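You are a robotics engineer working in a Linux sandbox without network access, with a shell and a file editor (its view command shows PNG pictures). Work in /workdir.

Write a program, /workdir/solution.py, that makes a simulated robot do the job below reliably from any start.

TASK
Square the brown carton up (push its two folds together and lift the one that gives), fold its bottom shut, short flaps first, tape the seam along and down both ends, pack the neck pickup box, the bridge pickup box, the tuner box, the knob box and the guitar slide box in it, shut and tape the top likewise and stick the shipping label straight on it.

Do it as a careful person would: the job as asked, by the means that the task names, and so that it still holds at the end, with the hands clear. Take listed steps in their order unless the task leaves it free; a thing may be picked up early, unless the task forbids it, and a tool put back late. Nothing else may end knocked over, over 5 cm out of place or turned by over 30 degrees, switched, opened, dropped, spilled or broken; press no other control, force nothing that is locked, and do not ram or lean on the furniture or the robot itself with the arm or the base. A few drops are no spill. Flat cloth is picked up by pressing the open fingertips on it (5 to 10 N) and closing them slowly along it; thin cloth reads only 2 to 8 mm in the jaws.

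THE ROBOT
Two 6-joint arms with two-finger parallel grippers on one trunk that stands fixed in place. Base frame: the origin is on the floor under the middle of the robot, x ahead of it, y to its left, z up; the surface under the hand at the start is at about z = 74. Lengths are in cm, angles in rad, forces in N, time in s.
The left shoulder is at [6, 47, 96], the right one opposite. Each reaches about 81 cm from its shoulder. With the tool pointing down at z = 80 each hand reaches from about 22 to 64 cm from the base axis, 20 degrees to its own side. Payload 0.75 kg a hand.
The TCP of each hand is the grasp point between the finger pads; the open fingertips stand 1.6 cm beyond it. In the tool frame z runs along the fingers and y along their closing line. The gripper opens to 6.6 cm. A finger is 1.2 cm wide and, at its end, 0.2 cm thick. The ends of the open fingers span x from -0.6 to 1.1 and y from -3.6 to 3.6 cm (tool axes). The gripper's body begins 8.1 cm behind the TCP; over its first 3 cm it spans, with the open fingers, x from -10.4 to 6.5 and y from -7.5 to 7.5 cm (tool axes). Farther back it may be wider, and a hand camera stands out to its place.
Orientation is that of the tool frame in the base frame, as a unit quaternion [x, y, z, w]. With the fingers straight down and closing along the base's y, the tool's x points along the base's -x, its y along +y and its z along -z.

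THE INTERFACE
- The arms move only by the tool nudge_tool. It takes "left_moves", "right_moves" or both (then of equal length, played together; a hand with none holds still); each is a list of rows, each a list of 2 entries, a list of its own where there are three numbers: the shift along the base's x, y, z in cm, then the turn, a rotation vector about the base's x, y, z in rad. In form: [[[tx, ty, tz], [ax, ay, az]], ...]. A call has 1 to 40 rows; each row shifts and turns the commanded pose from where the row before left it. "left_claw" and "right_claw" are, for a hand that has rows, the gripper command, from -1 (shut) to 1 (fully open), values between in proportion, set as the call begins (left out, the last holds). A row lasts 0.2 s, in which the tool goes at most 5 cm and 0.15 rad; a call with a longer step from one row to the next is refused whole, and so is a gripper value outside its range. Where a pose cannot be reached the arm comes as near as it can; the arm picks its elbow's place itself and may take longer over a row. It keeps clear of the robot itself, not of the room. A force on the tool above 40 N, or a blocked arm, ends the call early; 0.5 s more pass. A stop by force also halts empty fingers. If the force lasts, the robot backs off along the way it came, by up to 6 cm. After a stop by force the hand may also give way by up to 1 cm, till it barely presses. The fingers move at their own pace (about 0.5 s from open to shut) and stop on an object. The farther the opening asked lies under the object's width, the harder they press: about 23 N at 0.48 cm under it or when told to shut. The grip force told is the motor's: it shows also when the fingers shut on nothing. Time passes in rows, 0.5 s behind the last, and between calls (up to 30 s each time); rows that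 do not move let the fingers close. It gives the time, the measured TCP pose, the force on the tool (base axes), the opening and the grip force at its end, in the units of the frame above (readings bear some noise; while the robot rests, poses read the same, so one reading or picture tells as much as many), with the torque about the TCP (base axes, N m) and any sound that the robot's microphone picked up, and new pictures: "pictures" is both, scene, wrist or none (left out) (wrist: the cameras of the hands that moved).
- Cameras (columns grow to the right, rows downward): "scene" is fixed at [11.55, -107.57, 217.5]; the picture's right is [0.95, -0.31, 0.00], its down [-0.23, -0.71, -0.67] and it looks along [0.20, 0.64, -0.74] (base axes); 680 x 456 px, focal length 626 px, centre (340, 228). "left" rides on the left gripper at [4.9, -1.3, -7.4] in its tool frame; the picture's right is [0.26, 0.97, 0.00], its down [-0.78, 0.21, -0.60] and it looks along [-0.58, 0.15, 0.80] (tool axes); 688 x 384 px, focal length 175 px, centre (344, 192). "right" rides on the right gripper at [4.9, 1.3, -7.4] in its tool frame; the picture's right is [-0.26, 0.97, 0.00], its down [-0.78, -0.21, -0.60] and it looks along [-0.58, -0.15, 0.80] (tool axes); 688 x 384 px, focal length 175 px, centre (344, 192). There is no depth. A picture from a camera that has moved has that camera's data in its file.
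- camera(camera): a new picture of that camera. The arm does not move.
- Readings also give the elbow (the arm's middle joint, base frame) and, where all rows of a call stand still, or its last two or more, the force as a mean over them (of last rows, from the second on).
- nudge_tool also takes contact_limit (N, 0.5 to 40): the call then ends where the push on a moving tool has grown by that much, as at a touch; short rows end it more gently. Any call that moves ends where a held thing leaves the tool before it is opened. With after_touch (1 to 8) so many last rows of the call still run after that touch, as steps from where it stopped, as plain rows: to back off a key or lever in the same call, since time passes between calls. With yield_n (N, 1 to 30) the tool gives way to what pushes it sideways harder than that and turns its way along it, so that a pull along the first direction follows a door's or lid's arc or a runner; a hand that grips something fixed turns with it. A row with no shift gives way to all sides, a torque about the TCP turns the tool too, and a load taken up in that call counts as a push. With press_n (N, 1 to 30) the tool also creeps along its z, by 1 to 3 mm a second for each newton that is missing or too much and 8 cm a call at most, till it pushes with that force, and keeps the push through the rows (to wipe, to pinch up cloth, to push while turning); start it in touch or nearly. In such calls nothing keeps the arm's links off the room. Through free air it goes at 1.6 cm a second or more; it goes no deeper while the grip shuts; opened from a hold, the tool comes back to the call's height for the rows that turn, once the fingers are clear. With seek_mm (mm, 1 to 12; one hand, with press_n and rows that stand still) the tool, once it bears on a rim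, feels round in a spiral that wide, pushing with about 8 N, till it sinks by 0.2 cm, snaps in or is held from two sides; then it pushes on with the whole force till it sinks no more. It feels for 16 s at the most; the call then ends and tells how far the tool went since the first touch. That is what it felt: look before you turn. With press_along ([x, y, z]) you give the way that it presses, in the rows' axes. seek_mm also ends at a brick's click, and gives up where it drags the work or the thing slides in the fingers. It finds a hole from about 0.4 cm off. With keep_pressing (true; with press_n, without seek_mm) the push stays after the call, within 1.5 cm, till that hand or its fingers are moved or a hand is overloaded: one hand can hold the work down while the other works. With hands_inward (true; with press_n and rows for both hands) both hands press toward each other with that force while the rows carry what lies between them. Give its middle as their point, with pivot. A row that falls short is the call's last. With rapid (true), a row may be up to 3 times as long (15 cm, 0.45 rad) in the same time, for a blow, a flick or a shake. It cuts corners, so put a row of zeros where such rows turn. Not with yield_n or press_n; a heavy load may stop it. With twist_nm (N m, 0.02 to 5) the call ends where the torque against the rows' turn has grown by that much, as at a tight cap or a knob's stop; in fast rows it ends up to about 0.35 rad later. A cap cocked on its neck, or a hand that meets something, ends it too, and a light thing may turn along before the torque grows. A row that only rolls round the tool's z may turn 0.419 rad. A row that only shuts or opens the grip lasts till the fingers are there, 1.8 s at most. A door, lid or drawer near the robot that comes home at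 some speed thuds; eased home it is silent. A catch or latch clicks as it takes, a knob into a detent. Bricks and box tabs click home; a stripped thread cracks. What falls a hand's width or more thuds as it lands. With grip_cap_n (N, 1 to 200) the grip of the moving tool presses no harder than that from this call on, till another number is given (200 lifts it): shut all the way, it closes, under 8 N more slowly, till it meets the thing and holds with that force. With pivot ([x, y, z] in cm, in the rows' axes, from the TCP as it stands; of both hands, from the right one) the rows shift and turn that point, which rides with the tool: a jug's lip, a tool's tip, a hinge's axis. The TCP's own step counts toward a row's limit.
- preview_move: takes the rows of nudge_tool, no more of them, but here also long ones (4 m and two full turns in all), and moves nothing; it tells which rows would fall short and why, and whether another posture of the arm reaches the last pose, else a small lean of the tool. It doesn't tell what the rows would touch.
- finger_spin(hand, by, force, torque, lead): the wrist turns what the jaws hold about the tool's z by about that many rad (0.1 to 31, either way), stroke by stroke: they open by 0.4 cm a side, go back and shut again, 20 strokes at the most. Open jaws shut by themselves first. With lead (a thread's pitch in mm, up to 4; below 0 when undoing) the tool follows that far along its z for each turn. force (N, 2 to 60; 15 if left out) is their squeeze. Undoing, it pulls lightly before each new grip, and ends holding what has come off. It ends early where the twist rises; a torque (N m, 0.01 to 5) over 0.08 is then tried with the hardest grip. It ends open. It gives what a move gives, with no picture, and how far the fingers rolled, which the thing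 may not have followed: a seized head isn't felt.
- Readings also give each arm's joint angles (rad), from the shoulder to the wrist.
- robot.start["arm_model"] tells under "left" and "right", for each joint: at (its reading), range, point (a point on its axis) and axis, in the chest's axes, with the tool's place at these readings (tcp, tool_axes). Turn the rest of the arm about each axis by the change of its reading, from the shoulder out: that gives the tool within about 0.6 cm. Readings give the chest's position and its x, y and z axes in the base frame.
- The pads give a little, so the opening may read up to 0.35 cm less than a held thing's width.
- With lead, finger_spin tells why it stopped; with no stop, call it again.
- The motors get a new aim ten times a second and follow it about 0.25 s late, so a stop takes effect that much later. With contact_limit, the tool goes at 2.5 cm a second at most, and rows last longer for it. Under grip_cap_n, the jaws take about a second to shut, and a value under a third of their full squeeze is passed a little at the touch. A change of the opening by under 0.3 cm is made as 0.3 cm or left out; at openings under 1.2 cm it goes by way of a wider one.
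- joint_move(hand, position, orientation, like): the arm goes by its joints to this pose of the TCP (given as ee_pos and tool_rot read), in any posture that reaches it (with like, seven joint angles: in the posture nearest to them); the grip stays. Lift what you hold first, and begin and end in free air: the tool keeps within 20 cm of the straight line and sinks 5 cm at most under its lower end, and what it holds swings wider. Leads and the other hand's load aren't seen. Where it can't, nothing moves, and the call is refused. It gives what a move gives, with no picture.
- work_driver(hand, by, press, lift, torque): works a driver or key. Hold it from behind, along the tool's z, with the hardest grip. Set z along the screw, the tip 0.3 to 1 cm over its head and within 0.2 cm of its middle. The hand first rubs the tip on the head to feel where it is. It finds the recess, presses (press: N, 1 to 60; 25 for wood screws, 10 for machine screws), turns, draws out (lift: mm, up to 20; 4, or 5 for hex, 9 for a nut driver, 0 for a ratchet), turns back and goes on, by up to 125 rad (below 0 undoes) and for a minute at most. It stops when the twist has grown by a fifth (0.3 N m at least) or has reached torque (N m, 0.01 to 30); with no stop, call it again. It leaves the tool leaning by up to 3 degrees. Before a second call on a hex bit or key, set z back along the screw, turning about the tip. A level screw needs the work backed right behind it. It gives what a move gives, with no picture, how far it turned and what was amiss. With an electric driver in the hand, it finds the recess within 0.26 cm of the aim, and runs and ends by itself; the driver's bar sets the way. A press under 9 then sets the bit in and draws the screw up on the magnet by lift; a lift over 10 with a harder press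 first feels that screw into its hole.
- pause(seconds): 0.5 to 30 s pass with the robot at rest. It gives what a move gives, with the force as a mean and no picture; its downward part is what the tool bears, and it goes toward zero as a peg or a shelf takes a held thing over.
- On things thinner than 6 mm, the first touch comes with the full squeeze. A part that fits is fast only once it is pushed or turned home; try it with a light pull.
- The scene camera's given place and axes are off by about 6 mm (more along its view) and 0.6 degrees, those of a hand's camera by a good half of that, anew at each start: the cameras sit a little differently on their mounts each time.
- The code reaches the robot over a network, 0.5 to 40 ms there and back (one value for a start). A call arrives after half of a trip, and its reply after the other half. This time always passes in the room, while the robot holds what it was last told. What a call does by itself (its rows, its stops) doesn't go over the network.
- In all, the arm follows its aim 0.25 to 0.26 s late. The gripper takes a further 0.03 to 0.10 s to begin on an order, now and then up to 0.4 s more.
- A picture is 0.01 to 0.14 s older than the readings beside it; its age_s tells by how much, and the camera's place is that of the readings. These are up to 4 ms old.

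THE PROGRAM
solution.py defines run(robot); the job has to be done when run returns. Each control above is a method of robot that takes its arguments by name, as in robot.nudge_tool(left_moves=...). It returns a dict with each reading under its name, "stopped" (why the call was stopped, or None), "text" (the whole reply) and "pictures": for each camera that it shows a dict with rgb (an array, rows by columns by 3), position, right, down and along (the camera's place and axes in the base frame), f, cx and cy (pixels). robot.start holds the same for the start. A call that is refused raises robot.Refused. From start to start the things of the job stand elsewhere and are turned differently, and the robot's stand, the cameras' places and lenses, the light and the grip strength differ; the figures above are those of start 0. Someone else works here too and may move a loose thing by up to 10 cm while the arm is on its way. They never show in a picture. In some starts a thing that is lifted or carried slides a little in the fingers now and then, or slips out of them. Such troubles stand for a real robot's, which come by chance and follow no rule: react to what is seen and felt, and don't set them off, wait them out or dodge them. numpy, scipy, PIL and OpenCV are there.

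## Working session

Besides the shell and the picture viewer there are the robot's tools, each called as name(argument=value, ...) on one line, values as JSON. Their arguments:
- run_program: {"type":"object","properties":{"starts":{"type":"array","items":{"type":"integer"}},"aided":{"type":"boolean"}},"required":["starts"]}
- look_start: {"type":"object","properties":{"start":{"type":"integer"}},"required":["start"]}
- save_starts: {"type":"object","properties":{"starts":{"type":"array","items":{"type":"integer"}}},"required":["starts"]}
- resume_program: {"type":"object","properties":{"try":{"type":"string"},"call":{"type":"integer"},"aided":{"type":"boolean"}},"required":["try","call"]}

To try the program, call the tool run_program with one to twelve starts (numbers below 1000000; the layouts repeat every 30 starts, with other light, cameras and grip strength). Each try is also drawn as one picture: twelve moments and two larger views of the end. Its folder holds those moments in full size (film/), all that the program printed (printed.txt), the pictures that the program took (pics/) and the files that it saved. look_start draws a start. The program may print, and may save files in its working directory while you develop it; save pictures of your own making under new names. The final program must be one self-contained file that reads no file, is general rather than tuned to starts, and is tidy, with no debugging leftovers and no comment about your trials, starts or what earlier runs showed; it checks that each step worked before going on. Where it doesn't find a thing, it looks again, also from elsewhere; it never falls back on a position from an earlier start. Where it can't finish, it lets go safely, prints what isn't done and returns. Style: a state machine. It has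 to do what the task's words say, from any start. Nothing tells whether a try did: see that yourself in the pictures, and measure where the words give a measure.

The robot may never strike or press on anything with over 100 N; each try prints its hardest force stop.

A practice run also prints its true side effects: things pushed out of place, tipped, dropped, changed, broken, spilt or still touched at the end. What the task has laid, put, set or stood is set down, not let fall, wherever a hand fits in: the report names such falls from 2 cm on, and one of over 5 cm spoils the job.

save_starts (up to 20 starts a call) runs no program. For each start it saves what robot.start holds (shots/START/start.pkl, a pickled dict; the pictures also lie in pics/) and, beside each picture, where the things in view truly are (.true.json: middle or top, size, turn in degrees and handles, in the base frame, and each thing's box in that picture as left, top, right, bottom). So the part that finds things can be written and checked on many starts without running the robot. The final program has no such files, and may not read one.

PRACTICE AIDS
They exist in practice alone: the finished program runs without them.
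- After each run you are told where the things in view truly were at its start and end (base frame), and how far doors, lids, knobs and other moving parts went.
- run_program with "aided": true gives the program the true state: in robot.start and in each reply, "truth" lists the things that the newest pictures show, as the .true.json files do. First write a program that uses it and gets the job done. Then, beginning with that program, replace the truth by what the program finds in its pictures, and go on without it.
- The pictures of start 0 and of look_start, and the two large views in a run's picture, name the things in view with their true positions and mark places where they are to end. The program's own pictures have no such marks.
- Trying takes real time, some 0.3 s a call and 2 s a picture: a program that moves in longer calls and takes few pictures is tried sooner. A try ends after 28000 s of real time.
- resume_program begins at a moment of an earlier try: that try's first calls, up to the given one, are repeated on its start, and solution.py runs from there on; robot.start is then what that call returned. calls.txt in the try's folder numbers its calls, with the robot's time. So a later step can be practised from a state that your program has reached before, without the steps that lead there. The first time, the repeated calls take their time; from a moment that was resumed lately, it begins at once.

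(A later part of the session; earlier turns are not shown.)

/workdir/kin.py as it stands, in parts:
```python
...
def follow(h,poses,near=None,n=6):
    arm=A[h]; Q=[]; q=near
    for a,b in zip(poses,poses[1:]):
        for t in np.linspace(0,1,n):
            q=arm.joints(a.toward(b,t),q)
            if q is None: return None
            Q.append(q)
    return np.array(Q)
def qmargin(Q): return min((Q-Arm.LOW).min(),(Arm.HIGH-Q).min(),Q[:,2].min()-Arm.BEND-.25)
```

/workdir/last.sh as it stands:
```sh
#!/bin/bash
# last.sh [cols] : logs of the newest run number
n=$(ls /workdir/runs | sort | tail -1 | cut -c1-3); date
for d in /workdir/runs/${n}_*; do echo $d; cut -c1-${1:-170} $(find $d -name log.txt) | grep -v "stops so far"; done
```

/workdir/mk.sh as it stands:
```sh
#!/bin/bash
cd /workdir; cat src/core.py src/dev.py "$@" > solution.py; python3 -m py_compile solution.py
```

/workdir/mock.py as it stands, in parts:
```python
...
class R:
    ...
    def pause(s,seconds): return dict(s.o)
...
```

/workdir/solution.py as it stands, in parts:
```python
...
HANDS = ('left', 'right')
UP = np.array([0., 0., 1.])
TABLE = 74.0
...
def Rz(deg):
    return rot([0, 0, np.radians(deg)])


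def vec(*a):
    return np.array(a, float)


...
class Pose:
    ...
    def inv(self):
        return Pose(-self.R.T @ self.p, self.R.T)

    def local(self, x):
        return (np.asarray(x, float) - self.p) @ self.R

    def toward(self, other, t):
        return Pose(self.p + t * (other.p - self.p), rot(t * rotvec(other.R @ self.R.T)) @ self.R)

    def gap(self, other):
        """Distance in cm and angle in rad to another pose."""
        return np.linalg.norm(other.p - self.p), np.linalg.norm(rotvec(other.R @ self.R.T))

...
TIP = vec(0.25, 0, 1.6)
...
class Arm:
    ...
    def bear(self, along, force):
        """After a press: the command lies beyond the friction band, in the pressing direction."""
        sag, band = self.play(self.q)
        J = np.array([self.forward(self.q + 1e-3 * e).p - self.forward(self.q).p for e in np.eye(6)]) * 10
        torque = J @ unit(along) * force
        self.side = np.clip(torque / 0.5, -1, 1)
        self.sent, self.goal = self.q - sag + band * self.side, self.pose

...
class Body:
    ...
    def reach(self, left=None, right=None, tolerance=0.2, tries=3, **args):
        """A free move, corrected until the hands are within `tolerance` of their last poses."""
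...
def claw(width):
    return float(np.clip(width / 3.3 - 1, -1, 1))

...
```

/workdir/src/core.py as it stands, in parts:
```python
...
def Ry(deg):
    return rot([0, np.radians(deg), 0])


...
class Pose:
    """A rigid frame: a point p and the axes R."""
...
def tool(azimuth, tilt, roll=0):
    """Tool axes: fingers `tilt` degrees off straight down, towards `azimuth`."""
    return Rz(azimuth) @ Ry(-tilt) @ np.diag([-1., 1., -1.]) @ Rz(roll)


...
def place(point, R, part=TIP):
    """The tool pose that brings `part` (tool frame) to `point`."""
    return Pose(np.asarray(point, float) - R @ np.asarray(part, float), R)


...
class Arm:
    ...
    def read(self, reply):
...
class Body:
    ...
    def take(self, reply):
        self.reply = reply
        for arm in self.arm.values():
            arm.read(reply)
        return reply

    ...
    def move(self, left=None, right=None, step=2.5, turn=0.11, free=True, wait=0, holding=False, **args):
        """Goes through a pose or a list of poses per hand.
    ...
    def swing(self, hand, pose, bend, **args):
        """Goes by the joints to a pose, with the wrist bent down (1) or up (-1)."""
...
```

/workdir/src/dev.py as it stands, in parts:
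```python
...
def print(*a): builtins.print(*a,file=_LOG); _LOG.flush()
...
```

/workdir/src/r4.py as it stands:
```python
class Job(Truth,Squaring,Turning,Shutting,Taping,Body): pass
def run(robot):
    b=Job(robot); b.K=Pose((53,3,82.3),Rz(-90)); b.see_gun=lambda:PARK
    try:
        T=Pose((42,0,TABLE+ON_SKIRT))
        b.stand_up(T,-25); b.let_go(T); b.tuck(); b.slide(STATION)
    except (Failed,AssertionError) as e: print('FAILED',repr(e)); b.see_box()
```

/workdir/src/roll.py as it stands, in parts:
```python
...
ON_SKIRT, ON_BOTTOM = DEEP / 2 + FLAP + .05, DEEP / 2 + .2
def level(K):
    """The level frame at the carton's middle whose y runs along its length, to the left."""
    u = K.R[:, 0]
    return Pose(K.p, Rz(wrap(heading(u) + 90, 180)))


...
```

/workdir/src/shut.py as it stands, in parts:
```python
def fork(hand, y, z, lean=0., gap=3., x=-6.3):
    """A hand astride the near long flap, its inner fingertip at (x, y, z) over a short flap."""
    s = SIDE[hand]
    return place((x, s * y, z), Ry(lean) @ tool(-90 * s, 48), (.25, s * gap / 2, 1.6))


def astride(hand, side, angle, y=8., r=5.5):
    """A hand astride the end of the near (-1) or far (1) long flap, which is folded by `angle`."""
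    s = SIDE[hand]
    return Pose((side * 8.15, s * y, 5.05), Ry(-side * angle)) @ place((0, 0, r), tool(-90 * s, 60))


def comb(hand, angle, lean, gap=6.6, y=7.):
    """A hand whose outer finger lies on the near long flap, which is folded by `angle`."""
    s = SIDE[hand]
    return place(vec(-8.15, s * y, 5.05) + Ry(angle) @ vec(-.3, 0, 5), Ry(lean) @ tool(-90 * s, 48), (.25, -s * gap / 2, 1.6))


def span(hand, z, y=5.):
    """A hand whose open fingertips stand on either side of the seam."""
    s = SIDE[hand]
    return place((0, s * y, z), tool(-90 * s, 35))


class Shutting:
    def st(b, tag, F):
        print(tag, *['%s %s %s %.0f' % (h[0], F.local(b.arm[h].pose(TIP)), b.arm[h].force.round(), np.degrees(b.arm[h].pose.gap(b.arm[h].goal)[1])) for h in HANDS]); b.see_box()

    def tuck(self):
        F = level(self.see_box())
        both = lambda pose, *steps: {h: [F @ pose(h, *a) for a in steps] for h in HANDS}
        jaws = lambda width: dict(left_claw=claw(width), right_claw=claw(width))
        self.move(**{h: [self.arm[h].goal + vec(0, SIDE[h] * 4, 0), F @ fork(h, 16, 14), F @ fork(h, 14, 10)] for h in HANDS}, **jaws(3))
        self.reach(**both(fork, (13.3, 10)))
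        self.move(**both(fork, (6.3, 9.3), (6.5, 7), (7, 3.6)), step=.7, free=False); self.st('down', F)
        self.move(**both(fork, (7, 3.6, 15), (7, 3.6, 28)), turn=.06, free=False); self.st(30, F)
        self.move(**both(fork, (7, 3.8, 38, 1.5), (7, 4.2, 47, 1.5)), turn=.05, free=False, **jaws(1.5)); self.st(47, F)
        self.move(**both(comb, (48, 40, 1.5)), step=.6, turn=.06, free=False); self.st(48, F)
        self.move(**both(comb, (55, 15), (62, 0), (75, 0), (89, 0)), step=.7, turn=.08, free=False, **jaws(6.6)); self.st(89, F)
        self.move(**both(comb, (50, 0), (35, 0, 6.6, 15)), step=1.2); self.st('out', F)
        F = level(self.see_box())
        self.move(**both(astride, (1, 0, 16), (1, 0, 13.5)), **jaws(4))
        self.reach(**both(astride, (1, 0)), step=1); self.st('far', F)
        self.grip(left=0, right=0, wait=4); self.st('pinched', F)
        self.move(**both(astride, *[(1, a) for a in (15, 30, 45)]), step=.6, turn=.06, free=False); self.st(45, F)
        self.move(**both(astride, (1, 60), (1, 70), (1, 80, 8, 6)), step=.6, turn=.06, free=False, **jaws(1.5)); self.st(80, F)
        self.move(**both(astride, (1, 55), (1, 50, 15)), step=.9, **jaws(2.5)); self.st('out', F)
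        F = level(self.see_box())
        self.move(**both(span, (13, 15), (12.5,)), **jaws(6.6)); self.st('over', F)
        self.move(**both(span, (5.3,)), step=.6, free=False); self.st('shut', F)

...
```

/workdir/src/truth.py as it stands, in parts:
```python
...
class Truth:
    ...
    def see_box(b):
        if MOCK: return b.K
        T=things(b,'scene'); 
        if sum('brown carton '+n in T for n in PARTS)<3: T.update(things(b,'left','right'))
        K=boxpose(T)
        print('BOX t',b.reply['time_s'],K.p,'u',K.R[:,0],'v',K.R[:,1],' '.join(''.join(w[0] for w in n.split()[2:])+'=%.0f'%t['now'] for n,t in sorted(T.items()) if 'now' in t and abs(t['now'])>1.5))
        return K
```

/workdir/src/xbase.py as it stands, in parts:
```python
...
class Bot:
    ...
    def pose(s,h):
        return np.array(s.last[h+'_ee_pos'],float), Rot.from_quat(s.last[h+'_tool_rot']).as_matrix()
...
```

```bash
cd /workdir; cat > c.py <<'E'
exec(open('kin.py').read())
np.set_printoptions(precision=2,suppress=True)
SIDE={'left':1,'right':-1}
def astride(hand, side, angle, y=8., r=5.5,tilt=60,roll=0):
    s = SIDE[hand]
    return Pose((side * 8.15, s * y, 5.05), Ry(-side * angle)) @ place((0, 0, r), tool(-90 * s, tilt,roll))
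F=Pose((42,0,87.1))
for side in (-1,1):
  for tilt in (30,40,48,60,75):
    for roll in (0,180):
        Q=follow('left',[F@astride('left',side,a,tilt=tilt,roll=roll) for a in (0,20,40,60,80)],n=4)
        print(side,tilt,roll,None if Q is None else (round(qmargin(Q),2),Q[[0,7,11,15],3:].round(1).tolist()))
E
python3 c.py
```

```text
-1 30 0 (np.float64(0.07), [[-0.4, 1.0, 1.0], [-0.8, 1.6, 0.9], [-1.0, 1.9, 0.7], [-1.3, 2.1, 0.4]])
-1 30 180 (np.float64(0.1), [[-0.4, 0.9, -2.2], [-0.8, 1.6, -2.3], [-1.0, 1.9, -2.4], [-1.3, 2.0, -2.7]])
-1 40 0 (np.float64(0.24), [[-0.7, 0.8, 1.2], [-0.9, 1.5, 1.0], [-1.1, 1.7, 0.8], [-1.3, 1.9, 0.6]])
-1 40 180 (np.float64(0.26), [[-0.7, 0.8, -1.9], [-0.9, 1.5, -2.1], [-1.1, 1.7, -2.3], [-1.3, 1.9, -2.5]])
-1 48 0 (np.float64(0.34), [[-1.0, 0.8, 1.5], [-1.1, 1.4, 1.1], [-1.2, 1.6, 0.9], [-1.3, 1.7, 0.7]])
-1 48 180 (np.float64(0.36), [[-1.0, 0.8, -1.6], [-1.1, 1.4, -2.0], [-1.2, 1.6, -2.2], [-1.3, 1.7, -2.4]])
-1 60 0 (np.float64(0.46), [[-1.4, 0.8, 1.9], [-1.3, 1.3, 1.3], [-1.4, 1.4, 1.0], [-1.5, 1.6, 0.8]])
-1 60 180 (np.float64(0.47), [[-1.4, 0.8, -1.2], [-1.3, 1.3, -1.8], [-1.4, 1.4, -2.1], [-1.5, 1.6, -2.3]])
-1 75 0 (np.float64(0.57), [[-1.8, 1.0, 2.3], [-1.6, 1.2, 1.6], [-1.6, 1.3, 1.3], [-1.7, 1.4, 1.0]])
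-1 75 180 (np.float64(0.58), [[-1.8, 1.0, -0.8], [-1.6, 1.2, -1.5], [-1.6, 1.3, -1.8], [-1.7, 1.4, -2.1]])
1 30 0 (np.float64(0.47), [[-0.5, 1.3, 1.1], [0.1, 0.3, 0.9], [2.3, 0.4, -1.1], [2.6, 0.9, -1.3]])
1 30 180 (np.float64(-1.45), [[-0.5, 1.3, -2.1], [0.1, 0.3, -2.2], [2.3, 0.3, -4.3], [2.6, 0.9, -4.5]])
1 40 0 (np.float64(-1.65), [[-0.7, 1.1, 1.2], [-0.9, 0.2, 2.0], [-3.2, 0.3, 4.4], [-3.3, 0.9, 4.7]])
1 40 180 (np.float64(-0.25), [[-0.7, 1.1, -1.9], [-1.0, 0.2, -1.1], [-3.2, 0.4, 1.2], [-3.3, 0.9, 1.5]])
1 48 0 (np.float64(-1.47), [[-0.8, 1.1, 1.4], [-1.5, 0.3, 2.6], [-2.7, 0.5, 4.0], [-3.0, 0.9, 4.5]])
1 48 180 (np.float64(0.04), [[-0.9, 1.1, -1.7], [-1.5, 0.4, -0.5], [-2.7, 0.5, 0.8], [-3.0, 0.9, 1.4]])
1 60 0 (np.float64(-1.24), [[-1.2, 1.0, 1.7], [-1.8, 0.6, 2.9], [-2.3, 0.7, 3.7], [-2.6, 1.0, 4.3]])
1 60 180 (np.float64(0.44), [[-1.2, 1.0, -1.4], [-1.8, 0.6, -0.2], [-2.3, 0.7, 0.6], [-2.6, 1.0, 1.1]])
1 75 0 (np.float64(-1.01), [[-1.5, 1.1, 2.0], [-1.8, 1.0, 3.0], [-2.1, 1.0, 3.6], [-2.2, 1.1, 4.1]])
1 75 180 (np.float64(0.64), [[-1.5, 1.1, -1.1], [-1.8, 1.0, -0.1], [-2.1, 1.0, 0.4], [-2.2, 1.1, 0.9]])
```

```bash
cd /workdir; python3 - <<'E'
s=open('src/shut.py').read()
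s=s.replace("tool(-90 * s, 48), (.25, s * gap / 2, 1.6))","tool(-90 * s, 48, 180), (.25, -s * gap / 2, 1.6))")
s=s.replace("Ry(lean) @ tool(-90 * s, 48), (.25, -s * gap / 2, 1.6))","Ry(lean) @ tool(-90 * s, 48, 180), (.25, s * gap / 2, 1.6))")
s=s.replace("tool(-90 * s, 60))","tool(-90 * s, 62, 180))").replace("tool(-90 * s, 35))","tool(-90 * s, 35, 180))")
open('src/shut.py','w').write(s)
E
grep -n "tool(" src/shut.py; ./mk.sh src/square.py src/truth.py src/roll.py src/shut.py src/tape.py src/r4.py; python3 mock.py 7 r
```

```text
6:    return place((x, s * y, z), Ry(lean) @ tool(-90 * s, 48, 180), (.25, -s * gap / 2, 1.6))
12:    return Pose((side * 8.15, s * y, 5.05), Ry(-side * angle)) @ place((0, 0, r), tool(-90 * s, 62, 180))
18:    return place(vec(-8.15, s * y, 5.05) + Ry(angle) @ vec(-.3, 0, 5), Ry(lean) @ tool(-90 * s, 48, 180), (.25, s * gap / 2, 1.6))
24:    return place((0, s * y, z), tool(-90 * s, 35, 180))
mock: fast joint right ['stand_up:519', 'travel:281'] [ 35.22 -14.76  94.62] [ 0.84  0.3   1.55 -0.01  1.28  0.83]
mock: limit left ['slide:589', 'move:244'] [41.12 -4.39 93.69] [-0.95  0.59  1.23 -0.09  0.71 -2.99]
mock ok 34 calls 75 s
```

```bash
cd /workdir; python3 - <<'E'
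s=open('src/shut.py').read()
s=s.replace("tool(-90 * s, 35, 180))","tool(-90 * s, 35, 90 - 90 * s))")
s=s.replace("""        self.move(**both(span, (13, 15), (12.5,)), **jaws(6.6)); self.st('over', F)""","""        self.move(**both(span, (14, 15)), **jaws(6.6)) if 0 else None
        self.move(**both(astride, (1, 20, 18)))
        self.swing('left', F @ span('left', 14, 16), 1)
        self.move(**both(span, (13, 15), (12.5,)), **jaws(6.6)); self.st('over', F)""")
s=s.replace("        self.move(**both(span, (14, 15)), **jaws(6.6)) if 0 else None\n","")
open('src/shut.py','w').write(s)
E
./mk.sh src/square.py src/truth.py src/roll.py src/shut.py src/tape.py src/r4.py; python3 mock.py 7 r
```

```text
mock: fast joint right ['stand_up:519', 'travel:281'] [ 35.22 -14.76  94.62] [ 0.84  0.3   1.55 -0.01  1.28  0.83]
mock ok 36 calls 81 s
```

resume_program(try="040_start7", call=53, aided=true)

```text
start 7: the program ran to its end; ended at 153 s after 48 calls; force stops 0; side effects: ship carton back bottom is still touched; picture: runs/076_start7/film.png
truly, at the start (base frame, cm): neck pickup box middle [34.3, 33.8, 75.8], turned -113.0 degrees; brown carton inside top [44.3, 14.0, 82.3], turned -90.0 degrees; bridge pickup box middle [49.5, 39.4, 75.8], turned 130.0 degrees; tuner box middle [37.9, 51.3, 75.7], turned 65.0 degrees; knob box middle [52.6, 52.6, 75.3], turned -135.0 degrees; guitar slide box middle [56.0, -43.1, 75.5], turned 74.0 degrees; shipping label middle [59.3, 38.0, 81.5], turned -90.0 degrees; brown carton back bottom flap middle [39.7, -2.0, 75.1], turned to 0.0 degrees (shut 90.0, open 0.0); brown carton right bottom flap middle [40.1, -5.0, 74.5], turned to -0.0 degrees (shut 90.0, open 0.0); brown carton front bottom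 flap middle [39.7, 14.0, 74.2], turned to 0.0 degrees (shut 90.0, open 0.0); brown carton left bottom flap middle [40.1, 17.0, 74.8], turned to 0.0 degrees (shut 90.0, open 0.0); brown carton back wall middle [48.8, -2.0, 75.1], turned to 178.0 degrees (shut 90.0, open 0.0); brown carton right wall middle [48.8, -5.0, 74.5], turned to 2.0 degrees (shut 90.0, open 0.0); brown carton left wall middle [48.8, 17.0, 74.8], turned to 2.0 degrees (shut 90.0, open 0.0); brown carton back top flap middle [57.9, -2.0, 75.1], turned to 0.0 degrees (shut 90.0, open 0.0); brown carton right top flap middle [57.5, -5.0, 74.5], turned to -0.0 degrees (shut 90.0, open 0.0)
truly, at the end (base frame, cm): brown carton middle [37.3, 0.4, 86.7], turned -92.0 degrees; neck pickup box middle [34.3, 33.8, 75.8], turned -113.0 degrees; brown carton inside top [45.0, 0.1, 91.8], turned -92.0 degrees; bridge pickup box middle [49.5, 39.4, 75.8], turned 130.0 degrees; tuner box middle [37.9, 51.3, 75.7], turned 65.0 degrees; knob box middle [52.6, 52.6, 75.3], turned -135.0 degrees; guitar slide box middle [56.0, -43.1, 75.5], turned 74.0 degrees; shipping label middle [59.3, 38.0, 81.5], turned -90.0 degrees; brown carton right bottom flap middle [44.7, -7.3, 93.3], turned to 70.9 degrees (shut 90.0, open 0.0); brown carton left bottom flap middle [45.2, 7.4, 93.3], turned to 71.0 degrees (shut 90.0, open 0.0); brown carton back bottom flap middle [52.3, -0.2, 97.0], turned to 8.0 degrees (shut 90.0, open 0.0); brown carton right wall middle [45.0, -11.1, 87.3], turned to 89.9 degrees (shut 90.0, open 0.0); brown carton left wall middle [45.9, 11.2, 87.3], turned to 89.9 degrees (shut 90.0, open 0.0); brown carton back wall middle [53.6, -0.2, 88.0], turned to 90.0 degrees (shut 90.0, open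 0.0); brown carton front bottom flap middle [37.1, 0.4, 95.8], turned to 7.5 degrees (shut 90.0, open 0.0); brown carton right top flap middle [45.7, -11.1, 78.6], turned to -0.0 degrees (shut 90.0, open 0.0)
truly, parts that move: brown carton back bottom flap turns from 90 (shut) to 0 (open) degrees: 0 at the start, -0.4 to 8.1 on the way, 8 at the end; brown carton right bottom flap turns from 90 (shut) to 0 (open) degrees: -0 at the start, -24.6 to 103.1 on the way, 70.9 at the end; brown carton front bottom flap turns from 90 (shut) to 0 (open) degrees: 0 at the start, 0 to 30.5 on the way, 7.5 at the end; brown carton left bottom flap turns from 90 (shut) to 0 (open) degrees: 0 at the start, -24.3 to 102.8 on the way, 71 at the end; brown carton back wall turns from 90 (shut) to 0 (open) degrees: 178 at the start, 87.4 to 178 on the way, 90 at the end; brown carton right wall turns from 90 (shut) to 0 (open) degrees: 2 at the start, 2 to 92.6 on the way, 89.9 at the end; brown carton left wall turns from 90 (shut) to 0 (open) degrees: 2 at the start, 2 to 92.6 on the way, 89.9 at the end; brown carton back top flap turns from 90 (shut) to 0 (open) degrees: 0 at the start, -0.3 to 2.5 on the way, -0.3 at the end
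```

```bash
cd /workdir; ./last.sh 170
```

```text
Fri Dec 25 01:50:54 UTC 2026
/workdir/runs/076_start7
BOX t 90.7 [53.19  3.19 82.38] u [-0.03 -1.    0.  ] v [ 1.   -0.03 -0.  ] bw=89 lw=91 rw=91
 l tip [ 1.81 11.05  8.97] F [ 2. -3.  2.] w 0.24
 r tip [  1.62 -10.95   9.17] F [-0. -1.  2.] w 0.24
BOX t 103.2 [52.95  3.19 82.39] u [-0.02 -1.    0.01] v [ 1.   -0.02  0.  ] bw=88 lw=92 rw=92
BOX t 105.3 [53.12  3.19 90.65] u [-0.01 -1.    0.03] v [ 1.   -0.01 -0.01] bw=89 lw=91 rw=91
BOX t 111.2 [41.3  -0.09 89.82] u [ 0.02 -1.    0.01] v [-0.04 -0.01 -1.  ] bw=89 lbf=-22 lw=91 rbf=-23 rw=91
BOX t 112.8 [41.21  0.05 87.6 ] u [ 0.01 -1.   -0.01] v [-0.04  0.01 -1.  ] btf=2 bw=87 lbf=-24 lw=93 rbf=-25 rw=93
BOX t 113.9 [41.   -0.09 87.14] u [ 0.01 -1.   -0.  ] v [-0. -0. -1.] bw=88 lbf=-8 lw=92 rbf=-8 rw=92
BOX t 115.4 [41.   -0.09 87.14] u [ 0.01 -1.   -0.  ] v [-0. -0. -1.] bw=88 lbf=-8 lw=92 rbf=-8 rw=92
BOX t 115.4 [41.   -0.09 87.14] u [ 0.01 -1.   -0.  ] v [-0. -0. -1.] bw=88 lbf=-8 lw=92 rbf=-8 rw=92
down l [-7.82  6.84  4.38] [ 1. -2.  7.] 1 r [-7.87 -6.8   4.3 ] [1. 1. 6.] 1
BOX t 126.5 [40.45 -0.02 87.14] u [-0.01 -1.   -0.  ] v [-0.  0. -1.] ftf=4 lbf=103 lw=91 rbf=103 rw=91
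30 l [-7.54  6.81  5.29] [-7.  3.  8.] 3 r [-7.82 -6.62  5.18] [-6. -2.  5.] 2
BOX t 128.8 [40.96 -0.02 87.14] u [-0.01 -1.   -0.  ] v [-0.  0. -1.] fbf=13 lbf=99 lw=91 rbf=100 rw=91
47 l [-6.76  6.76  5.81] [-8.  4.  9.] 2 r [-6.87 -6.61  5.81] [-9. -5.  8.] 1
BOX t 131.5 [42.36 -0.08 87.07] u [-0.01 -1.    0.  ] v [-0. -0. -1.] fbf=30 ftf=-6 lbf=87 lw=90 rbf=86 rw=90
48 l [-4.35  6.83  8.36] [ 2. -3. -5.] 1 r [-4.56 -6.61  8.45] [ 2.  4. -4.] 0
BOX t 134.2 [43.8  -0.04 88.3 ] u [-0.01 -1.    0.  ] v [-0.17  0.   -0.99] fbf=16 lbf=85 lw=90 rbf=83 rw=90
89 l [-0.01  7.01  5.86] [1. 0. 6.] 1 r [-0.07 -6.87  5.82] [1. 1. 5.] 1
BOX t 137.5 [48.79  0.09 87.14] u [-0.03 -1.    0.  ] v [-0.  0. -1.] fbf=10 lbf=83 lw=90 rbf=82 rw=90
out l [-2.14 15.01  9.35] [ 8. -5. -2.] 0 r [ -2.4  -14.99   9.17] [ 9.  4. -3.] 0
BOX t 140.1 [48.51  0.1  87.14] u [-0.03 -1.   -0.  ] v [ 0. -0. -1.] fbf=9 lbf=75 lw=90 rbf=73 rw=90
BOX t 140.1 [48.51  0.1  87.14] u [-0.03 -1.   -0.  ] v [ 0. -0. -1.] fbf=9 lbf=75 lw=90 rbf=73 rw=90
far l [ 8.22  8.   10.76] [ 2. -2. -6.] 0 r [ 8.15 -7.99 10.27] [16.  6. -1.] 0
BOX t 146.5 [48.52  0.09 87.12] u [-0.03 -1.    0.  ] v [ 0. -0. -1.] bw=90 fbf=9 lbf=75 lw=90 rbf=73 rw=90
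pinched l [ 8.11  7.82 11.19] [ 4. -1. -1.] 1 r [ 8.25 -8.16 10.24] [17.  7.  0.] 1
BOX t 148.0 [48.47 -0.01 87.21] u [-0.03 -1.   -0.  ] v [ 0.  0. -1.] bw=90 fbf=9 lbf=75 lw=90 rbf=73 rw=90
45 l [ 4.33  7.88 11.94] [ 3.  3. 11.] 5 r [ 4.64 -8.32 10.84] [10. -1.  7.] 9
BOX t 151.6 [46.03  0.03 87.47] u [-0.04 -1.    0.  ] v [ 0.08 -0.   -1.  ] bbf=8 bw=90 fbf=8 lbf=71 lw=90 rbf=71 rw=90
STOP stopped in row 6 (right hand): the arm was blocked; the commanded pose is now the measured
FAILED Failed('stopped in row 6 (right hand): the arm was blocked; the commanded pose is now the measured one')
BOX t 153.1 [45.45  0.08 87.34] u [-0.04 -1.    0.  ] v [ 0.08 -0.   -1.  ] bbf=8 bw=90 fbf=8 lbf=71 lw=90 rbf=71 rw=90
```

```bash
cd /workdir; for r in $(grep -l "^anchor" runs/*/log.txt | head -20); do echo $r $(grep -c . $r) $(grep -A1 "^held" $r | tail -1 | cut -c1-150); done; r=$(grep -l "^anchor" runs/0[4-6]*/log.txt | tail -1); grep -A30 "^down" $r | cut -c1-150 | head -34
```

```text
runs/058_start7/log.txt 16
runs/059_start7/log.txt 34 BOX t 160.3 [43.13 -0.82 87.12] u [-0.08 -1. -0. ] v [ 0. 0. -1.] bbf=90 btf=5 bw=89 fbf=88 lbf=90 lw=91 rbf=90 rw=91
runs/073_start7/log.txt 49 BOX t 169.0 [ 47.04 -16.05 87.13] u [ 0.86 -0.51 0.04] v [ 0.03 -0.03 -1. ] bw=163 fbf=2 lbf=-6 lw=17 rbf=-7 rw=17
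runs/074_start7/log.txt 47 BOX t 179.0 [ 51.9 -11.66 87.14] u [ 0.87 -0.49 -0. ] v [-0. -0. -1.] bbf=19 btf=4 bw=92 ftf=-2 lw=88 rbf=88 rw=88
runs/075_start7/log.txt 42 BOX t 177.9 [ 50.05 -10.2 87.12] u [ 0.85 -0.52 -0. ] v [-0. -0. -1.] bbf=17 bw=91 ftf=2 lbf=80 lw=89 rbf=84 rw=89
down l [-7.96  6.74  4.49] [ 0. -1.  8.] 1 r [-7.7  -6.75  4.8 ] [1. 2. 6.] 2
BOX t 126.2 [41.96 -0.28 87.14] u [-0.02 -1.    0.  ] v [-0.  0. -1.] ftf=4 lbf=104 lw=89 rbf=98 rw=89
30 l [-7.95  6.65  4.93] [-8.  5.  4.] 2 r [-7.55 -6.72  5.22] [-6. -4.  3.] 2
BOX t 128.6 [42.49 -0.28 87.14] u [-0.01 -1.    0.  ] v [-0.  0. -1.] fbf=14 lbf=107 lw=89 rbf=101 rw=89
47 l [-7.19  6.56  5.62] [-9.  3.  7.] 1 r [-6.82 -6.71  5.71] [-8. -4.  4.] 2
BOX t 131.2 [43.41 -0.44 87.11] u [-0.02 -1.    0.  ] v [-0. -0. -1.] fbf=34 lbf=92 lw=89 rbf=92 rw=89
out l [-7.09  6.58  5.6 ] [-5.  2.  6.] 1 r [ -6.08 -13.85   9.38] [ 9.  5. -4.] 0
BOX t 134.8 [43.52 -0.43 87.1 ] u [-0.02 -1.   -0.  ] v [-0.  0. -1.] fbf=35 ftf=-2 lbf=91 lw=88 rbf=83 rw=88
anchor l [-7.07  6.57  5.58] [-4.  4. 11.] 0 r [ -6.11 -13.87   9.4 ] [ 9.  5. -3.] 0
BOX t 136.3 [43.52 -0.43 87.1 ] u [-0.02 -1.   -0.  ] v [-0.  0. -1.] fbf=35 ftf=-2 lbf=91 lw=88 rbf=83 rw=88
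BOX t 136.3 [43.52 -0.43 87.1 ] u [-0.02 -1.   -0.  ] v [-0.  0. -1.] fbf=35 ftf=-2 lbf=91 lw=88 rbf=83 rw=88
far l [-8.12  6.86  5.6 ] [-4.  3. 10.] 0 r [10.93  0.11 11.38] [-12. -10.  -2.] 0
BOX t 140.2 [43.53 -0.45 87.1 ] u [-0.03 -1.   -0.  ] v [-0.  0. -1.] bw=92 fbf=35 ftf=-3 lbf=92 lw=88 rbf=83
30 l [-8.5   6.59  5.61] [-6.  2. 10.] 1 r [ 7.3  -1.32 11.55] [17.  9.  5.] 2
BOX t 142.8 [42.88 -0.76 87.12] u [-0.06 -1.   -0.  ] v [-0.  0. -1.] bbf=19 bw=91 fbf=35 lbf=92 lw=89 rbf=84 rw=89
60 l [-8.47  6.58  5.6 ] [-6.  2. 11.] 0 r [ 4.41 -0.7   9.46] [12.  6.  5.] 2
BOX t 144.5 [42.66 -0.74 87.12] u [-0.07 -1.   -0.  ] v [ 0.  0. -1.] bbf=44 bw=90 fbf=35 lbf=92 lw=90 rbf=86 rw=90
88 l [-8.45  6.57  5.6 ] [-6.  2. 11.] 0 r [ 3.93 -0.57  7.05] [ 4.  1. 10.] 2
BOX t 146.3 [42.66 -0.74 87.12] u [-0.07 -1.   -0.  ] v [ 0.  0. -1.] bbf=75 bw=90 fbf=35 lbf=92 lw=90 rbf=89 rw=90
pressed l [-8.4   6.61  5.59] [-5.  1. 10.] 0 r [ 3.51 -0.28  6.64] [ 3. -2. 14.] 0
BOX t 148.0 [42.66 -0.74 87.12] u [-0.07 -1.   -0.  ] v [ 0.  0. -1.] bbf=82 bw=90 fbf=35 lbf=92 lw=90 rbf=89 rw=90
left out l [-7.72 14.66  7.8 ] [ 9. -6. -2.] 0 r [ 3.7  -0.29  6.66] [ 0. -4. 15.] 1
BOX t 151.7 [42.88 -0.73 87.12] u [-0.08 -1.   -0.  ] v [ 0.  0. -1.] bbf=81 btf=4 bw=90 fbf=35 lbf=89 lw=90 rbf=89 rw=90
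near l [-6.19  5.05 10.16] [-7.  7. -1.] 0 r [ 3.66 -0.3   6.64] [ 1. -3. 15.] 1
BOX t 153.9 [42.86 -0.74 87.12] u [-0.07 -1.   -0.  ] v [ 0.  0. -1.] bbf=81 btf=4 bw=90 fbf=35 lbf=89 lw=90 rbf=89 rw=90
45 l [-2.08  4.68  9.25] [-12.  10.   3.] 1 r [ 3.72 -0.29  6.25] [ 5.  2. 10.] 0
BOX t 156.4 [42.98 -0.82 87.12] u [-0.08 -1.   -0.  ] v [ 0.  0. -1.] bbf=87 btf=4 bw=89 fbf=40 lbf=90 lw=91 rbf=90 rw=91
88 l [-0.2   4.6   6.41] [-0. -0.  8.] 1 r [ 3.86 -0.3   6.04] [ 5.  1. 13.] 1
BOX t 158.5 [43.13 -0.82 87.12] u [-0.08 -1.   -0.  ] v [ 0.  0. -1.] bbf=90 btf=5 bw=89 fbf=81 lbf=90 lw=91 rbf=90 rw=91
held l [-0.12  4.57  5.84] [-2.  1. 12.] 0 r [ 3.87 -0.32  6.01] [ 5.  2. 13.] 1
BOX t 160.3 [43.13 -0.82 87.12] u [-0.08 -1.   -0.  ] v [ 0.  0. -1.] bbf=90 btf=5 bw=89 fbf=88 lbf=90 lw=91 rbf=90 rw=91
```

```bash
cd /workdir; cat > src/shut.py <<'E'


# Seen from its own end of the carton, each hand has the same work: x runs away from its long flap.
END = {'left': Pose(), 'right': Pose(R=Rz(180))}
ROLL = {'left': 0, 'right': 180}


def prod(hand, y, z, x=0., lean=0., gap=0., tilt=48):
    """A hand over its end of the carton, with its inner fingertip at (x, y, z)."""
    R = Ry(lean) @ tool(-90, tilt, ROLL[hand])
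    return END[hand] @ place((x, y, z) - Ry(lean) @ vec(gap / 2, 0, 0), R)


def astride(hand, angle, y=8., r=2.4):
    """A hand astride the end of its long flap, which is folded by `angle`."""
    return END[hand] @ Pose((-8.15, y, 5.05), Ry(angle)) @ place((0, 0, r), tool(-90, 58, ROLL[hand]))


def atop(hand, angle, r=6., off=.5):
    """A hand whose fingertips lie on its long flap, which is folded by `angle`."""
    x, _, z = vec(-8.15, 0, 5.05) + Ry(angle) @ vec(-off, 0, r)
    return prod(hand, 4.5, z, x)


class Shutting:
    def st(b, tag, F):
        print(tag, *['%s %s %s %.0f w%.1f' % (h[0], F.local(b.arm[h].pose(TIP)), b.arm[h].force.round(), np.degrees(b.arm[h].pose.gap(b.arm[h].goal)[1]), b.arm[h].width) for h in HANDS]); b.see_box()

    def tuck(self):
        F = level(self.see_box())
        both = lambda pose, *steps: {h: [F @ pose(h, *a) for a in steps] for h in HANDS}
        jaws = lambda width: dict(left_claw=claw(width), right_claw=claw(width))
        self.move(**{h: [self.arm[h].goal + vec(0, SIDE[h] * 4, 0), F @ prod(h, 16, 14), F @ prod(h, 14, 10)] for h in HANDS}, **jaws(0))
        self.move(**both(prod, (13.3, 10), (6.3, 9.3), (6.5, 7), (7, 3.6)), step=.8, free=False); self.st('down', F)
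        self.move(**both(prod, (7.5, 9), (14, 9.5)), step=1.5); self.st('up', F)
        F = level(self.see_box())
        self.reach(**both(prod, (13.5, 9, -6.1, 0, 4)), **jaws(4))
        self.move(**both(prod, (7, 8.5, -6.1, 0, 4), (7, 3.6, -6.1, 0, 4)), step=.8, free=False); self.st('fork', F)
        self.move(**both(prod, (7, 3.6, -6.3, 15, 2.6), (7, 3.8, -6.3, 30, 2.6)), turn=.06, free=False, **jaws(2.6)); self.st(30, F)
        self.move(**both(astride, (42,)), step=.5, turn=.05, free=False, wait=2, **jaws(0)); self.st(42, F)
        self.move(**both(astride, (55,), (72,)), step=.5, turn=.06, free=False); self.st(72, F)
        self.move(**both(astride, (45,), (40, 15)), step=.9, **jaws(2)); self.st('out', F)
        F = level(self.see_box())
        self.move(**{h: [F @ prod(h, 13, 14, -5), F @ atop(h, 30, 6.8, 2)] for h in HANDS}, **jaws(0)); self.st('over', F)
        self.move(**both(atop, (35, 6.7), (50, 6.4), (65, 6.1)), step=.6, free=False); self.st(65, F)
        self.move(**both(atop, (80, 5.9), (95, 5.7)), step=.6, free=False); self.st(90, F)

    def slide(self, to):
        F = level(self.see_box())
        end = to + UP * (F.p[2] - TABLE)
        grips = {h: F.inv() @ self.arm[h].goal for h in HANDS}
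        self.move(**{h: [F.toward(end, t) @ grips[h] for t in np.linspace(0, 1, 6)] for h in HANDS}, step=.5, turn=.04, free=False, press_n=5, press_along=[0, 0, -1]); self.st('slid', end)
        for h in HANDS: self.arm[h].bear(-UP, 5)
E
sed -i 's/b.stand_up(T,-25); b.let_go(T); b.tuck()/b.K=T@Pose(R=Rz(-90)); b.tuck()/' src/r4.py; grep -n "11[3-5]\.[0-9] s" runs/076_start7/calls.txt
cat > q.py <<'E'
import sys
exec(open('/workdir/solution.py').read().split('import builtins')[0])
E
./mk.sh src/square.py src/truth.py src/roll.py src/shut.py src/tape.py src/r4.py; LQ="[-0.73,0.2,1.5,0.1,1.2,-0.7]" RQ="[0.73,0.2,1.5,-0.1,1.2,0.7]" python3 mock.py 7
```

```text
68:68 113.9 s nudge_tool
69:69 113.9 s camera
70:70 115.4 s nudge_tool
71:71 115.4 s camera
72:72 115.5 s camera
mock ok 16 calls 43 s
```

resume_program(try="076_start7", call=70, aided=true)

```text
start 7: the program ran to its end; ended at 138 s after 16 calls; force stops 0; side effects: ship carton back bottom is still touched; ship carton front bottom is still touched; ship carton left bottom is still touched; ship carton right bottom is still touched; picture: runs/077_start7/film.png
truly, at the start (base frame, cm): neck pickup box middle [34.3, 33.8, 75.8], turned -113.0 degrees; brown carton inside top [44.3, 14.0, 82.3], turned -90.0 degrees; bridge pickup box middle [49.5, 39.4, 75.8], turned 130.0 degrees; tuner box middle [37.9, 51.3, 75.7], turned 65.0 degrees; knob box middle [52.6, 52.6, 75.3], turned -135.0 degrees; guitar slide box middle [56.0, -43.1, 75.5], turned 74.0 degrees; shipping label middle [59.3, 38.0, 81.5], turned -90.0 degrees; brown carton back bottom flap middle [39.7, -2.0, 75.1], turned to 0.0 degrees (shut 90.0, open 0.0); brown carton right bottom flap middle [40.1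, -5.0, 74.5], turned to -0.0 degrees (shut 90.0, open 0.0); brown carton front bottom flap middle [39.7, 14.0, 74.2], turned to 0.0 degrees (shut 90.0, open 0.0); brown carton left bottom flap middle [40.1, 17.0, 74.8], turned to 0.0 degrees (shut 90.0, open 0.0); brown carton back wall middle [48.8, -2.0, 75.1], turned to 178.0 degrees (shut 90.0, open 0.0); brown carton right wall middle [48.8, -5.0, 74.5], turned to 2.0 degrees (shut 90.0, open 0.0); brown carton left wall middle [48.8, 17.0, 74.8], turned to 2.0 degrees (shut 90.0, open 0.0); brown carton back top flap middle [57.9, -2.0, 75.1], turned to 0.0 degrees (shut 90.0, open 0.0); brown carton right top flap middle [57.5, -5.0, 74.5], turned to -0.0 degrees (shut 90.0, open 0.0)
truly, at the end (base frame, cm): brown carton middle [32.6, 1.8, 87.3], turned -100.0 degrees; neck pickup box middle [34.3, 33.8, 75.8], turned -113.0 degrees; brown carton inside top [40.6, 0.3, 91.7], turned -100.0 degrees; bridge pickup box middle [49.5, 39.4, 75.8], turned 130.0 degrees; tuner box middle [37.9, 51.3, 75.7], turned 65.0 degrees; knob box middle [52.6, 52.6, 75.3], turned -135.0 degrees; guitar slide box middle [56.0, -43.1, 75.5], turned 74.0 degrees; shipping label middle [59.3, 38.0, 81.5], turned -90.0 degrees; brown carton right bottom flap middle [39.3, -6.5, 91.3], turned to 97.3 degrees (shut 90.0, open 0.0); brown carton left bottom flap middle [42.1, 7.6, 91.0], turned to 105.3 degrees (shut 90.0, open 0.0); brown carton back bottom flap middle [46.2, -0.4, 95.4], turned to 40.4 degrees (shut 90.0, open 0.0); brown carton front bottom flap middle [35.2, 1.2, 95.4], turned to 41.2 degrees (shut 90.0, open 0.0); brown carton left wall middle [42.7, 11.5, 87.4], turned to 91.4 degrees (shut 90.0, open 0.0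); brown carton right wall middle [38.7, -10.5, 87.1], turned to 91.4 degrees (shut 90.0, open 0.0); brown carton back wall middle [48.8, -0.7, 87.3], turned to 88.6 degrees (shut 90.0, open 0.0); brown carton left top flap middle [42.7, 11.6, 78.7], turned to 0.0 degrees (shut 90.0, open 0.0)
truly, parts that move: brown carton back bottom flap turns from 90 (shut) to 0 (open) degrees: 0 at the start, 0 to 40.4 on the way, 40.4 at the end; brown carton right bottom flap turns from 90 (shut) to 0 (open) degrees: -0 at the start, -24.6 to 105.9 on the way, 97.3 at the end; brown carton front bottom flap turns from 90 (shut) to 0 (open) degrees: 0 at the start, 0 to 41.2 on the way, 41.2 at the end; brown carton left bottom flap turns from 90 (shut) to 0 (open) degrees: 0 at the start, -24.3 to 108.6 on the way, 105.3 at the end; brown carton back wall turns from 90 (shut) to 0 (open) degrees: 178 at the start, 87.4 to 178 on the way, 88.6 at the end; brown carton right wall turns from 90 (shut) to 0 (open) degrees: 2 at the start, 2 to 92.6 on the way, 91.4 at the end; brown carton left wall turns from 90 (shut) to 0 (open) degrees: 2 at the start, 2 to 92.6 on the way, 91.4 at the end; brown carton back top flap turns from 90 (shut) to 0 (open) degrees: 0 at the start, 0 to 1.5 on the way, 0.4 at the end
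```

```bash
cd /workdir; ./last.sh 170
```

```text
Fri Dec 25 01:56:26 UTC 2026
/workdir/runs/077_start7
BOX t 115.4 [41.   -0.09 87.14] u [ 0.01 -1.   -0.  ] v [-0. -0. -1.] bw=88 lbf=-8 lw=92 rbf=-8 rw=92
down l [0.02 6.79 4.08] [ 2. -3.  8.] 1 w0.0 r [ 0.22 -6.58  4.13] [1. 2. 7.] 1 w0.0
BOX t 124.1 [40.94 -0.07 87.12] u [ 0. -1.  0.] v [-0. -0. -1.] bw=89 lbf=109 lw=91 rbf=106 rw=91
up l [ 0.04 14.01  9.09] [10. -5. -2.] 0 w0.0 r [  0.17 -13.96   9.2 ] [ 9.  4. -3.] 0 w0.0
BOX t 126.5 [40.97 -0.09 87.14] u [ 0. -1.  0.] v [-0. -0. -1.] lbf=54 lw=91 rbf=53 rw=91
BOX t 126.5 [40.97 -0.09 87.14] u [ 0. -1.  0.] v [-0. -0. -1.] lbf=54 lw=91 rbf=53 rw=91
fork l [-8.26  6.8   4.24] [ 2. -1.  8.] 1 w4.0 r [ 7.8  -6.29  4.25] [2. 1. 6.] 1 w4.0
BOX t 131.5 [41.    0.02 87.12] u [ 0. -1. -0.] v [ 0.  0. -1.] bw=89 lbf=107 lw=91 rbf=105 rw=91
30 l [-7.9   6.77  4.89] [-9.  4.  4.] 2 w2.7 r [ 7.77 -6.78  5.56] [9. 6. 4.] 2 w2.7
BOX t 134.1 [41.31 -0.02 87.13] u [-0.02 -1.    0.  ] v [-0. -0. -1.] bbf=16 bw=88 fbf=11 lbf=107 lw=92 rbf=97 rw=92
42 l [-8.17  7.19  6.69] [-1. -7.  2.] 6 w0.3 r [ 6.31 -7.81  5.72] [10. 10. -6.] 8 w0.4
BOX t 136.2 [39.98 -0.11 87.9 ] u [-0.1  -0.99 -0.06] v [ 0.    0.06 -1.  ] bbf=31 bw=92 fbf=37 lbf=90 lw=88 rbf=90 rw=88
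STOP stopped in row 8 (left hand): the arm was blocked; the commanded pose is now the measured 
FAILED Failed('stopped in row 8 (left hand): the arm was blocked; the commanded pose is now the measured one')
BOX t 138.3 [40.72  0.56 87.27] u [-0.17 -0.99 -0.01] v [ 0.    0.01 -1.  ] bbf=40 bw=89 fbf=41 lbf=105 lw=91 rbf=97 rw=91
```

```bash
cd /workdir; cat > src/t1.py <<'E'
class Job(Truth,Squaring,Turning,Shutting,Taping,Body): pass
def run(robot):
    self=b=Job(robot); b.K=Pose((42,0,TABLE+ON_SKIRT),Rz(-90))
    F = level(self.see_box())
    both = lambda pose, *steps: {h: [F @ pose(h, *a) for a in steps] for h in HANDS}
    jaws = lambda width: dict(left_claw=claw(width), right_claw=claw(width))
    def wait(s): b.take(robot.pause(seconds=s)); b.see_box()
    self.move(**{h: [self.arm[h].goal + vec(0, SIDE[h] * 4, 0), F @ prod(h, 16, 14), F @ prod(h, 14, 10)] for h in HANDS}, **jaws(0))
    self.move(**both(prod, (13.3, 10), (6.3, 9.3), (6.5, 7), (7, 3.6)), step=.8, free=False); self.st('down', F)
    wait(30)
    self.move(**both(prod, (7.5, 9), (11, 10.5)), step=1.5); self.st('up', F); wait(3); wait(10)
    self.move(**both(prod, (7, 9,0,0,0,30), (7, 3.6,0,0,0,30),(7.3,2,0,0,0,25)), step=.8, free=False); self.st('down', F)
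    self.move(**both(prod, (7.8,.5,0,0,0,22)), step=.8, free=False); self.st('deep', F)
    wait(2)
    self.move(**both(prod, (7, 3.6,0,0,0,25),(7.5, 9,0,0,0,30), (11, 10.5)), step=1.5); self.st('up', F); wait(3); wait(10)
    self.move(**both(prod, (7, 9,0,0,0,30), (7, 3.6,0,0,0,30),(7.3,2,0,0,0,25),(7.8,.5,0,0,0,22)), step=.8, free=False); self.st('down', F)
    wait(30); wait(30)
    self.move(**both(prod, (7, 3.6,0,0,0,25),(7.5, 9,0,0,0,30), (11, 10.5)), step=1.5); self.st('up', F); wait(3); wait(10)
E
./mk.sh src/square.py src/truth.py src/roll.py src/shut.py src/tape.py src/t1.py; LQ="[-0.73,0.2,1.5,0.1,1.2,-0.7]" RQ="[0.73,0.2,1.5,-0.1,1.2,0.7]" python3 mock.py 7
```

```text
mock ok 8 calls 24 s
```

resume_program(try="076_start7", call=70, aided=true)

```text
start 7: the program ran to its end; ended at 276 s after 36 calls; force stops 0; side effects: none; picture: runs/078_start7/film.png
truly, at the start (base frame, cm): neck pickup box middle [34.3, 33.8, 75.8], turned -113.0 degrees; brown carton inside top [44.3, 14.0, 82.3], turned -90.0 degrees; bridge pickup box middle [49.5, 39.4, 75.8], turned 130.0 degrees; tuner box middle [37.9, 51.3, 75.7], turned 65.0 degrees; knob box middle [52.6, 52.6, 75.3], turned -135.0 degrees; guitar slide box middle [56.0, -43.1, 75.5], turned 74.0 degrees; shipping label middle [59.3, 38.0, 81.5], turned -90.0 degrees; brown carton back bottom flap middle [39.7, -2.0, 75.1], turned to 0.0 degrees (shut 90.0, open 0.0); brown carton right bottom flap middle [40.1, -5.0, 74.5], turned to -0.0 degrees (shut 90.0, open 0.0); brown carton front bottom flap middle [39.7, 14.0, 74.2], turned to 0.0 degrees (shut 90.0, open 0.0); brown carton left bottom flap middle [40.1, 17.0, 74.8], turned to 0.0 degrees (shut 90.0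, open 0.0); brown carton back wall middle [48.8, -2.0, 75.1], turned to 178.0 degrees (shut 90.0, open 0.0); brown carton right wall middle [48.8, -5.0, 74.5], turned to 2.0 degrees (shut 90.0, open 0.0); brown carton left wall middle [48.8, 17.0, 74.8], turned to 2.0 degrees (shut 90.0, open 0.0); brown carton back top flap middle [57.9, -2.0, 75.1], turned to 0.0 degrees (shut 90.0, open 0.0); brown carton right top flap middle [57.5, -5.0, 74.5], turned to -0.0 degrees (shut 90.0, open 0.0)
truly, at the end (base frame, cm): brown carton middle [32.9, -0.2, 87.1], turned -90.0 degrees; neck pickup box middle [34.3, 33.8, 75.8], turned -113.0 degrees; brown carton inside top [41.0, -0.2, 91.6], turned -90.0 degrees; bridge pickup box middle [49.5, 39.4, 75.8], turned 130.0 degrees; tuner box middle [37.9, 51.3, 75.7], turned 65.0 degrees; knob box middle [52.6, 52.6, 75.3], turned -135.0 degrees; guitar slide box middle [56.0, -43.1, 75.5], turned 74.0 degrees; shipping label middle [59.3, 38.0, 81.5], turned -90.0 degrees; brown carton right bottom flap middle [40.9, -7.2, 92.3], turned to 83.3 degrees (shut 90.0, open 0.0); brown carton left bottom flap middle [41.1, 7.1, 92.1], turned to 86.8 degrees (shut 90.0, open 0.0); brown carton right wall middle [41.0, -11.2, 87.1], turned to 91.0 degrees (shut 90.0, open 0.0); brown carton left wall middle [41.1, 11.1, 87.1], turned to 91.0 degrees (shut 90.0, open 0.0); brown carton front bottom flap middle [32.8, -0.2, 96.3], turned to -1.0 degrees (shut 90.0, open 0.0); brown carton back bottom flap middle [49.2, 0.1, 96.3], turned to 0.0 degrees (shut 90.0, open 0.0); brown carton back wall middle [49.2, 0.1, 87.1], turned to 89.0 degrees (shut 90.0, open 0.0); brown carton right top flap middle [41.0, -11.2, 78.4], turned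 to -0.0 degrees (shut 90.0, open 0.0)
truly, parts that move: brown carton back bottom flap turns from 90 (shut) to 0 (open) degrees: 0 at the start, 0 to 0 on the way, 0 at the end; brown carton right bottom flap turns from 90 (shut) to 0 (open) degrees: -0 at the start, -8.5 to 137.2 on the way, 83.3 at the end; brown carton front bottom flap turns from 90 (shut) to 0 (open) degrees: 0 at the start, -1 to 0 on the way, -1 at the end; brown carton left bottom flap turns from 90 (shut) to 0 (open) degrees: 0 at the start, -8.5 to 145.1 on the way, 86.8 at the end; brown carton back wall turns from 90 (shut) to 0 (open) degrees: 178 at the start, 88.5 to 178 on the way, 89 at the end; brown carton right wall turns from 90 (shut) to 0 (open) degrees: 2 at the start, 2 to 91.5 on the way, 91 at the end; brown carton left wall turns from 90 (shut) to 0 (open) degrees: 2 at the start, 2 to 91.5 on the way, 91 at the end; brown carton back top flap turns from 90 (shut) to 0 (open) degrees: 0 at the start, 0 to 0 on the way, 0 at the end
```

```bash
cd /workdir; ./last.sh 170
```

```text
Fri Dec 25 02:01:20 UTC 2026
/workdir/runs/078_start7
BOX t 115.4 [40.99 -0.09 87.12] u [ 0.01 -1.    0.  ] v [-0. -0. -1.] bw=88 lbf=-8 lw=92 rbf=-8 rw=92
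down l [-0.01  6.76  4.08] [ 2. -3.  8.] 0 w0.0 r [ 0.17 -6.52  4.11] [1. 2. 7.] 1 w0.0
BOX t 124.1 [40.99 -0.03 87.13] u [ 0. -1.  0.] v [-0. -0. -1.] bw=89 lbf=108 lw=91 rbf=106 rw=91
BOX t 154.6 [40.99 -0.01 87.13] u [ 0. -1.  0.] v [-0. -0. -1.] bw=89 lbf=116 lw=91 rbf=112 rw=91
up l [ 0.09 11.01 10.16] [10. -6. -3.] 0 w0.0 r [  0.17 -10.96  10.23] [ 9.  5. -3.] 0 w0.0
BOX t 156.6 [40.99 -0.01 87.13] u [ 0. -1.  0.] v [-0. -0. -1.] bw=89 lbf=69 lw=91 rbf=67 rw=91
BOX t 160.1 [40.99 -0.01 87.13] u [ 0. -1.  0.] v [-0. -0. -1.] bw=89 lbf=69 lw=91 rbf=67 rw=91
BOX t 170.6 [40.99 -0.01 87.13] u [ 0. -1.  0.] v [-0. -0. -1.] bw=89 lbf=69 lw=91 rbf=67 rw=91
down l [-0.47  6.82  2.7 ] [-7.  4.  2.] 1 w0.0 r [-0.34 -6.57  2.66] [-6. -3.  3.] 1 w0.0
BOX t 174.2 [40.99 -0.01 87.13] u [ 0. -1.  0.] v [-0. -0. -1.] bw=89 lbf=126 lw=91 rbf=126 rw=91
deep l [-0.51  7.28  1.03] [-7.  3.  2.] 1 w0.0 r [-0.47 -6.77  1.62] [-6. -3.  6.] 2 w0.0
BOX t 175.1 [41.   -0.01 87.13] u [ 0. -1. -0.] v [-0.  0. -1.] bw=89 lbf=145 lw=91 rbf=137 rw=91
BOX t 177.6 [41.   -0.01 87.13] u [ 0. -1. -0.] v [-0.  0. -1.] bw=89 lbf=145 lw=91 rbf=137 rw=91
up l [ 0.   11.04 10.25] [10. -6. -1.] 0 w0.0 r [  0.28 -11.    10.3 ] [10.  5. -2.] 0 w0.0
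BOX t 180.2 [41.   -0.03 87.13] u [ 0. -1.  0.] v [-0. -0. -1.] bw=89 lbf=83 lw=91 rbf=79 rw=91
BOX t 183.7 [41.   -0.03 87.13] u [ 0. -1.  0.] v [-0. -0. -1.] bw=89 lbf=83 lw=91 rbf=79 rw=91
BOX t 194.2 [41.   -0.03 87.13] u [ 0. -1.  0.] v [-0. -0. -1.] bw=89 lbf=83 lw=91 rbf=79 rw=91
down l [-0.49  7.26  1.45] [-4.  1.  3.] 2 w0.0 r [-0.63 -6.88  1.64] [-6. -2.  5.] 2 w0.0
BOX t 198.2 [41.1  -0.05 87.13] u [ 0. -1. -0.] v [-0.  0. -1.] bw=89 lbf=142 lw=91 rbf=137 rw=91
BOX t 228.7 [41.06 -0.05 87.13] u [ 0. -1. -0.] v [-0.  0. -1.] bw=89 lbf=143 lw=91 rbf=137 rw=91
BOX t 259.2 [41.06 -0.05 87.13] u [ 0. -1. -0.] v [-0.  0. -1.] bw=89 lbf=144 lw=91 rbf=137 rw=91
up l [ 0.02 11.06 10.59] [10. -5. -1.] 0 w0.0 r [ -0.25 -11.11  10.54] [10.  6.  0.] 0 w0.0
BOX t 261.8 [41.04 -0.04 87.13] u [ 0. -1.  0.] v [-0. -0. -1.] bw=89 lbf=87 lw=91 rbf=83 rw=91
BOX t 265.3 [41.04 -0.04 87.13] u [ 0. -1.  0.] v [-0. -0. -1.] bw=89 lbf=87 lw=91 rbf=83 rw=91
BOX t 275.8 [41.04 -0.04 87.13] u [ 0. -1.  0.] v [-0. -0. -1.] bw=89 lbf=87 lw=91 rbf=83 rw=91
```

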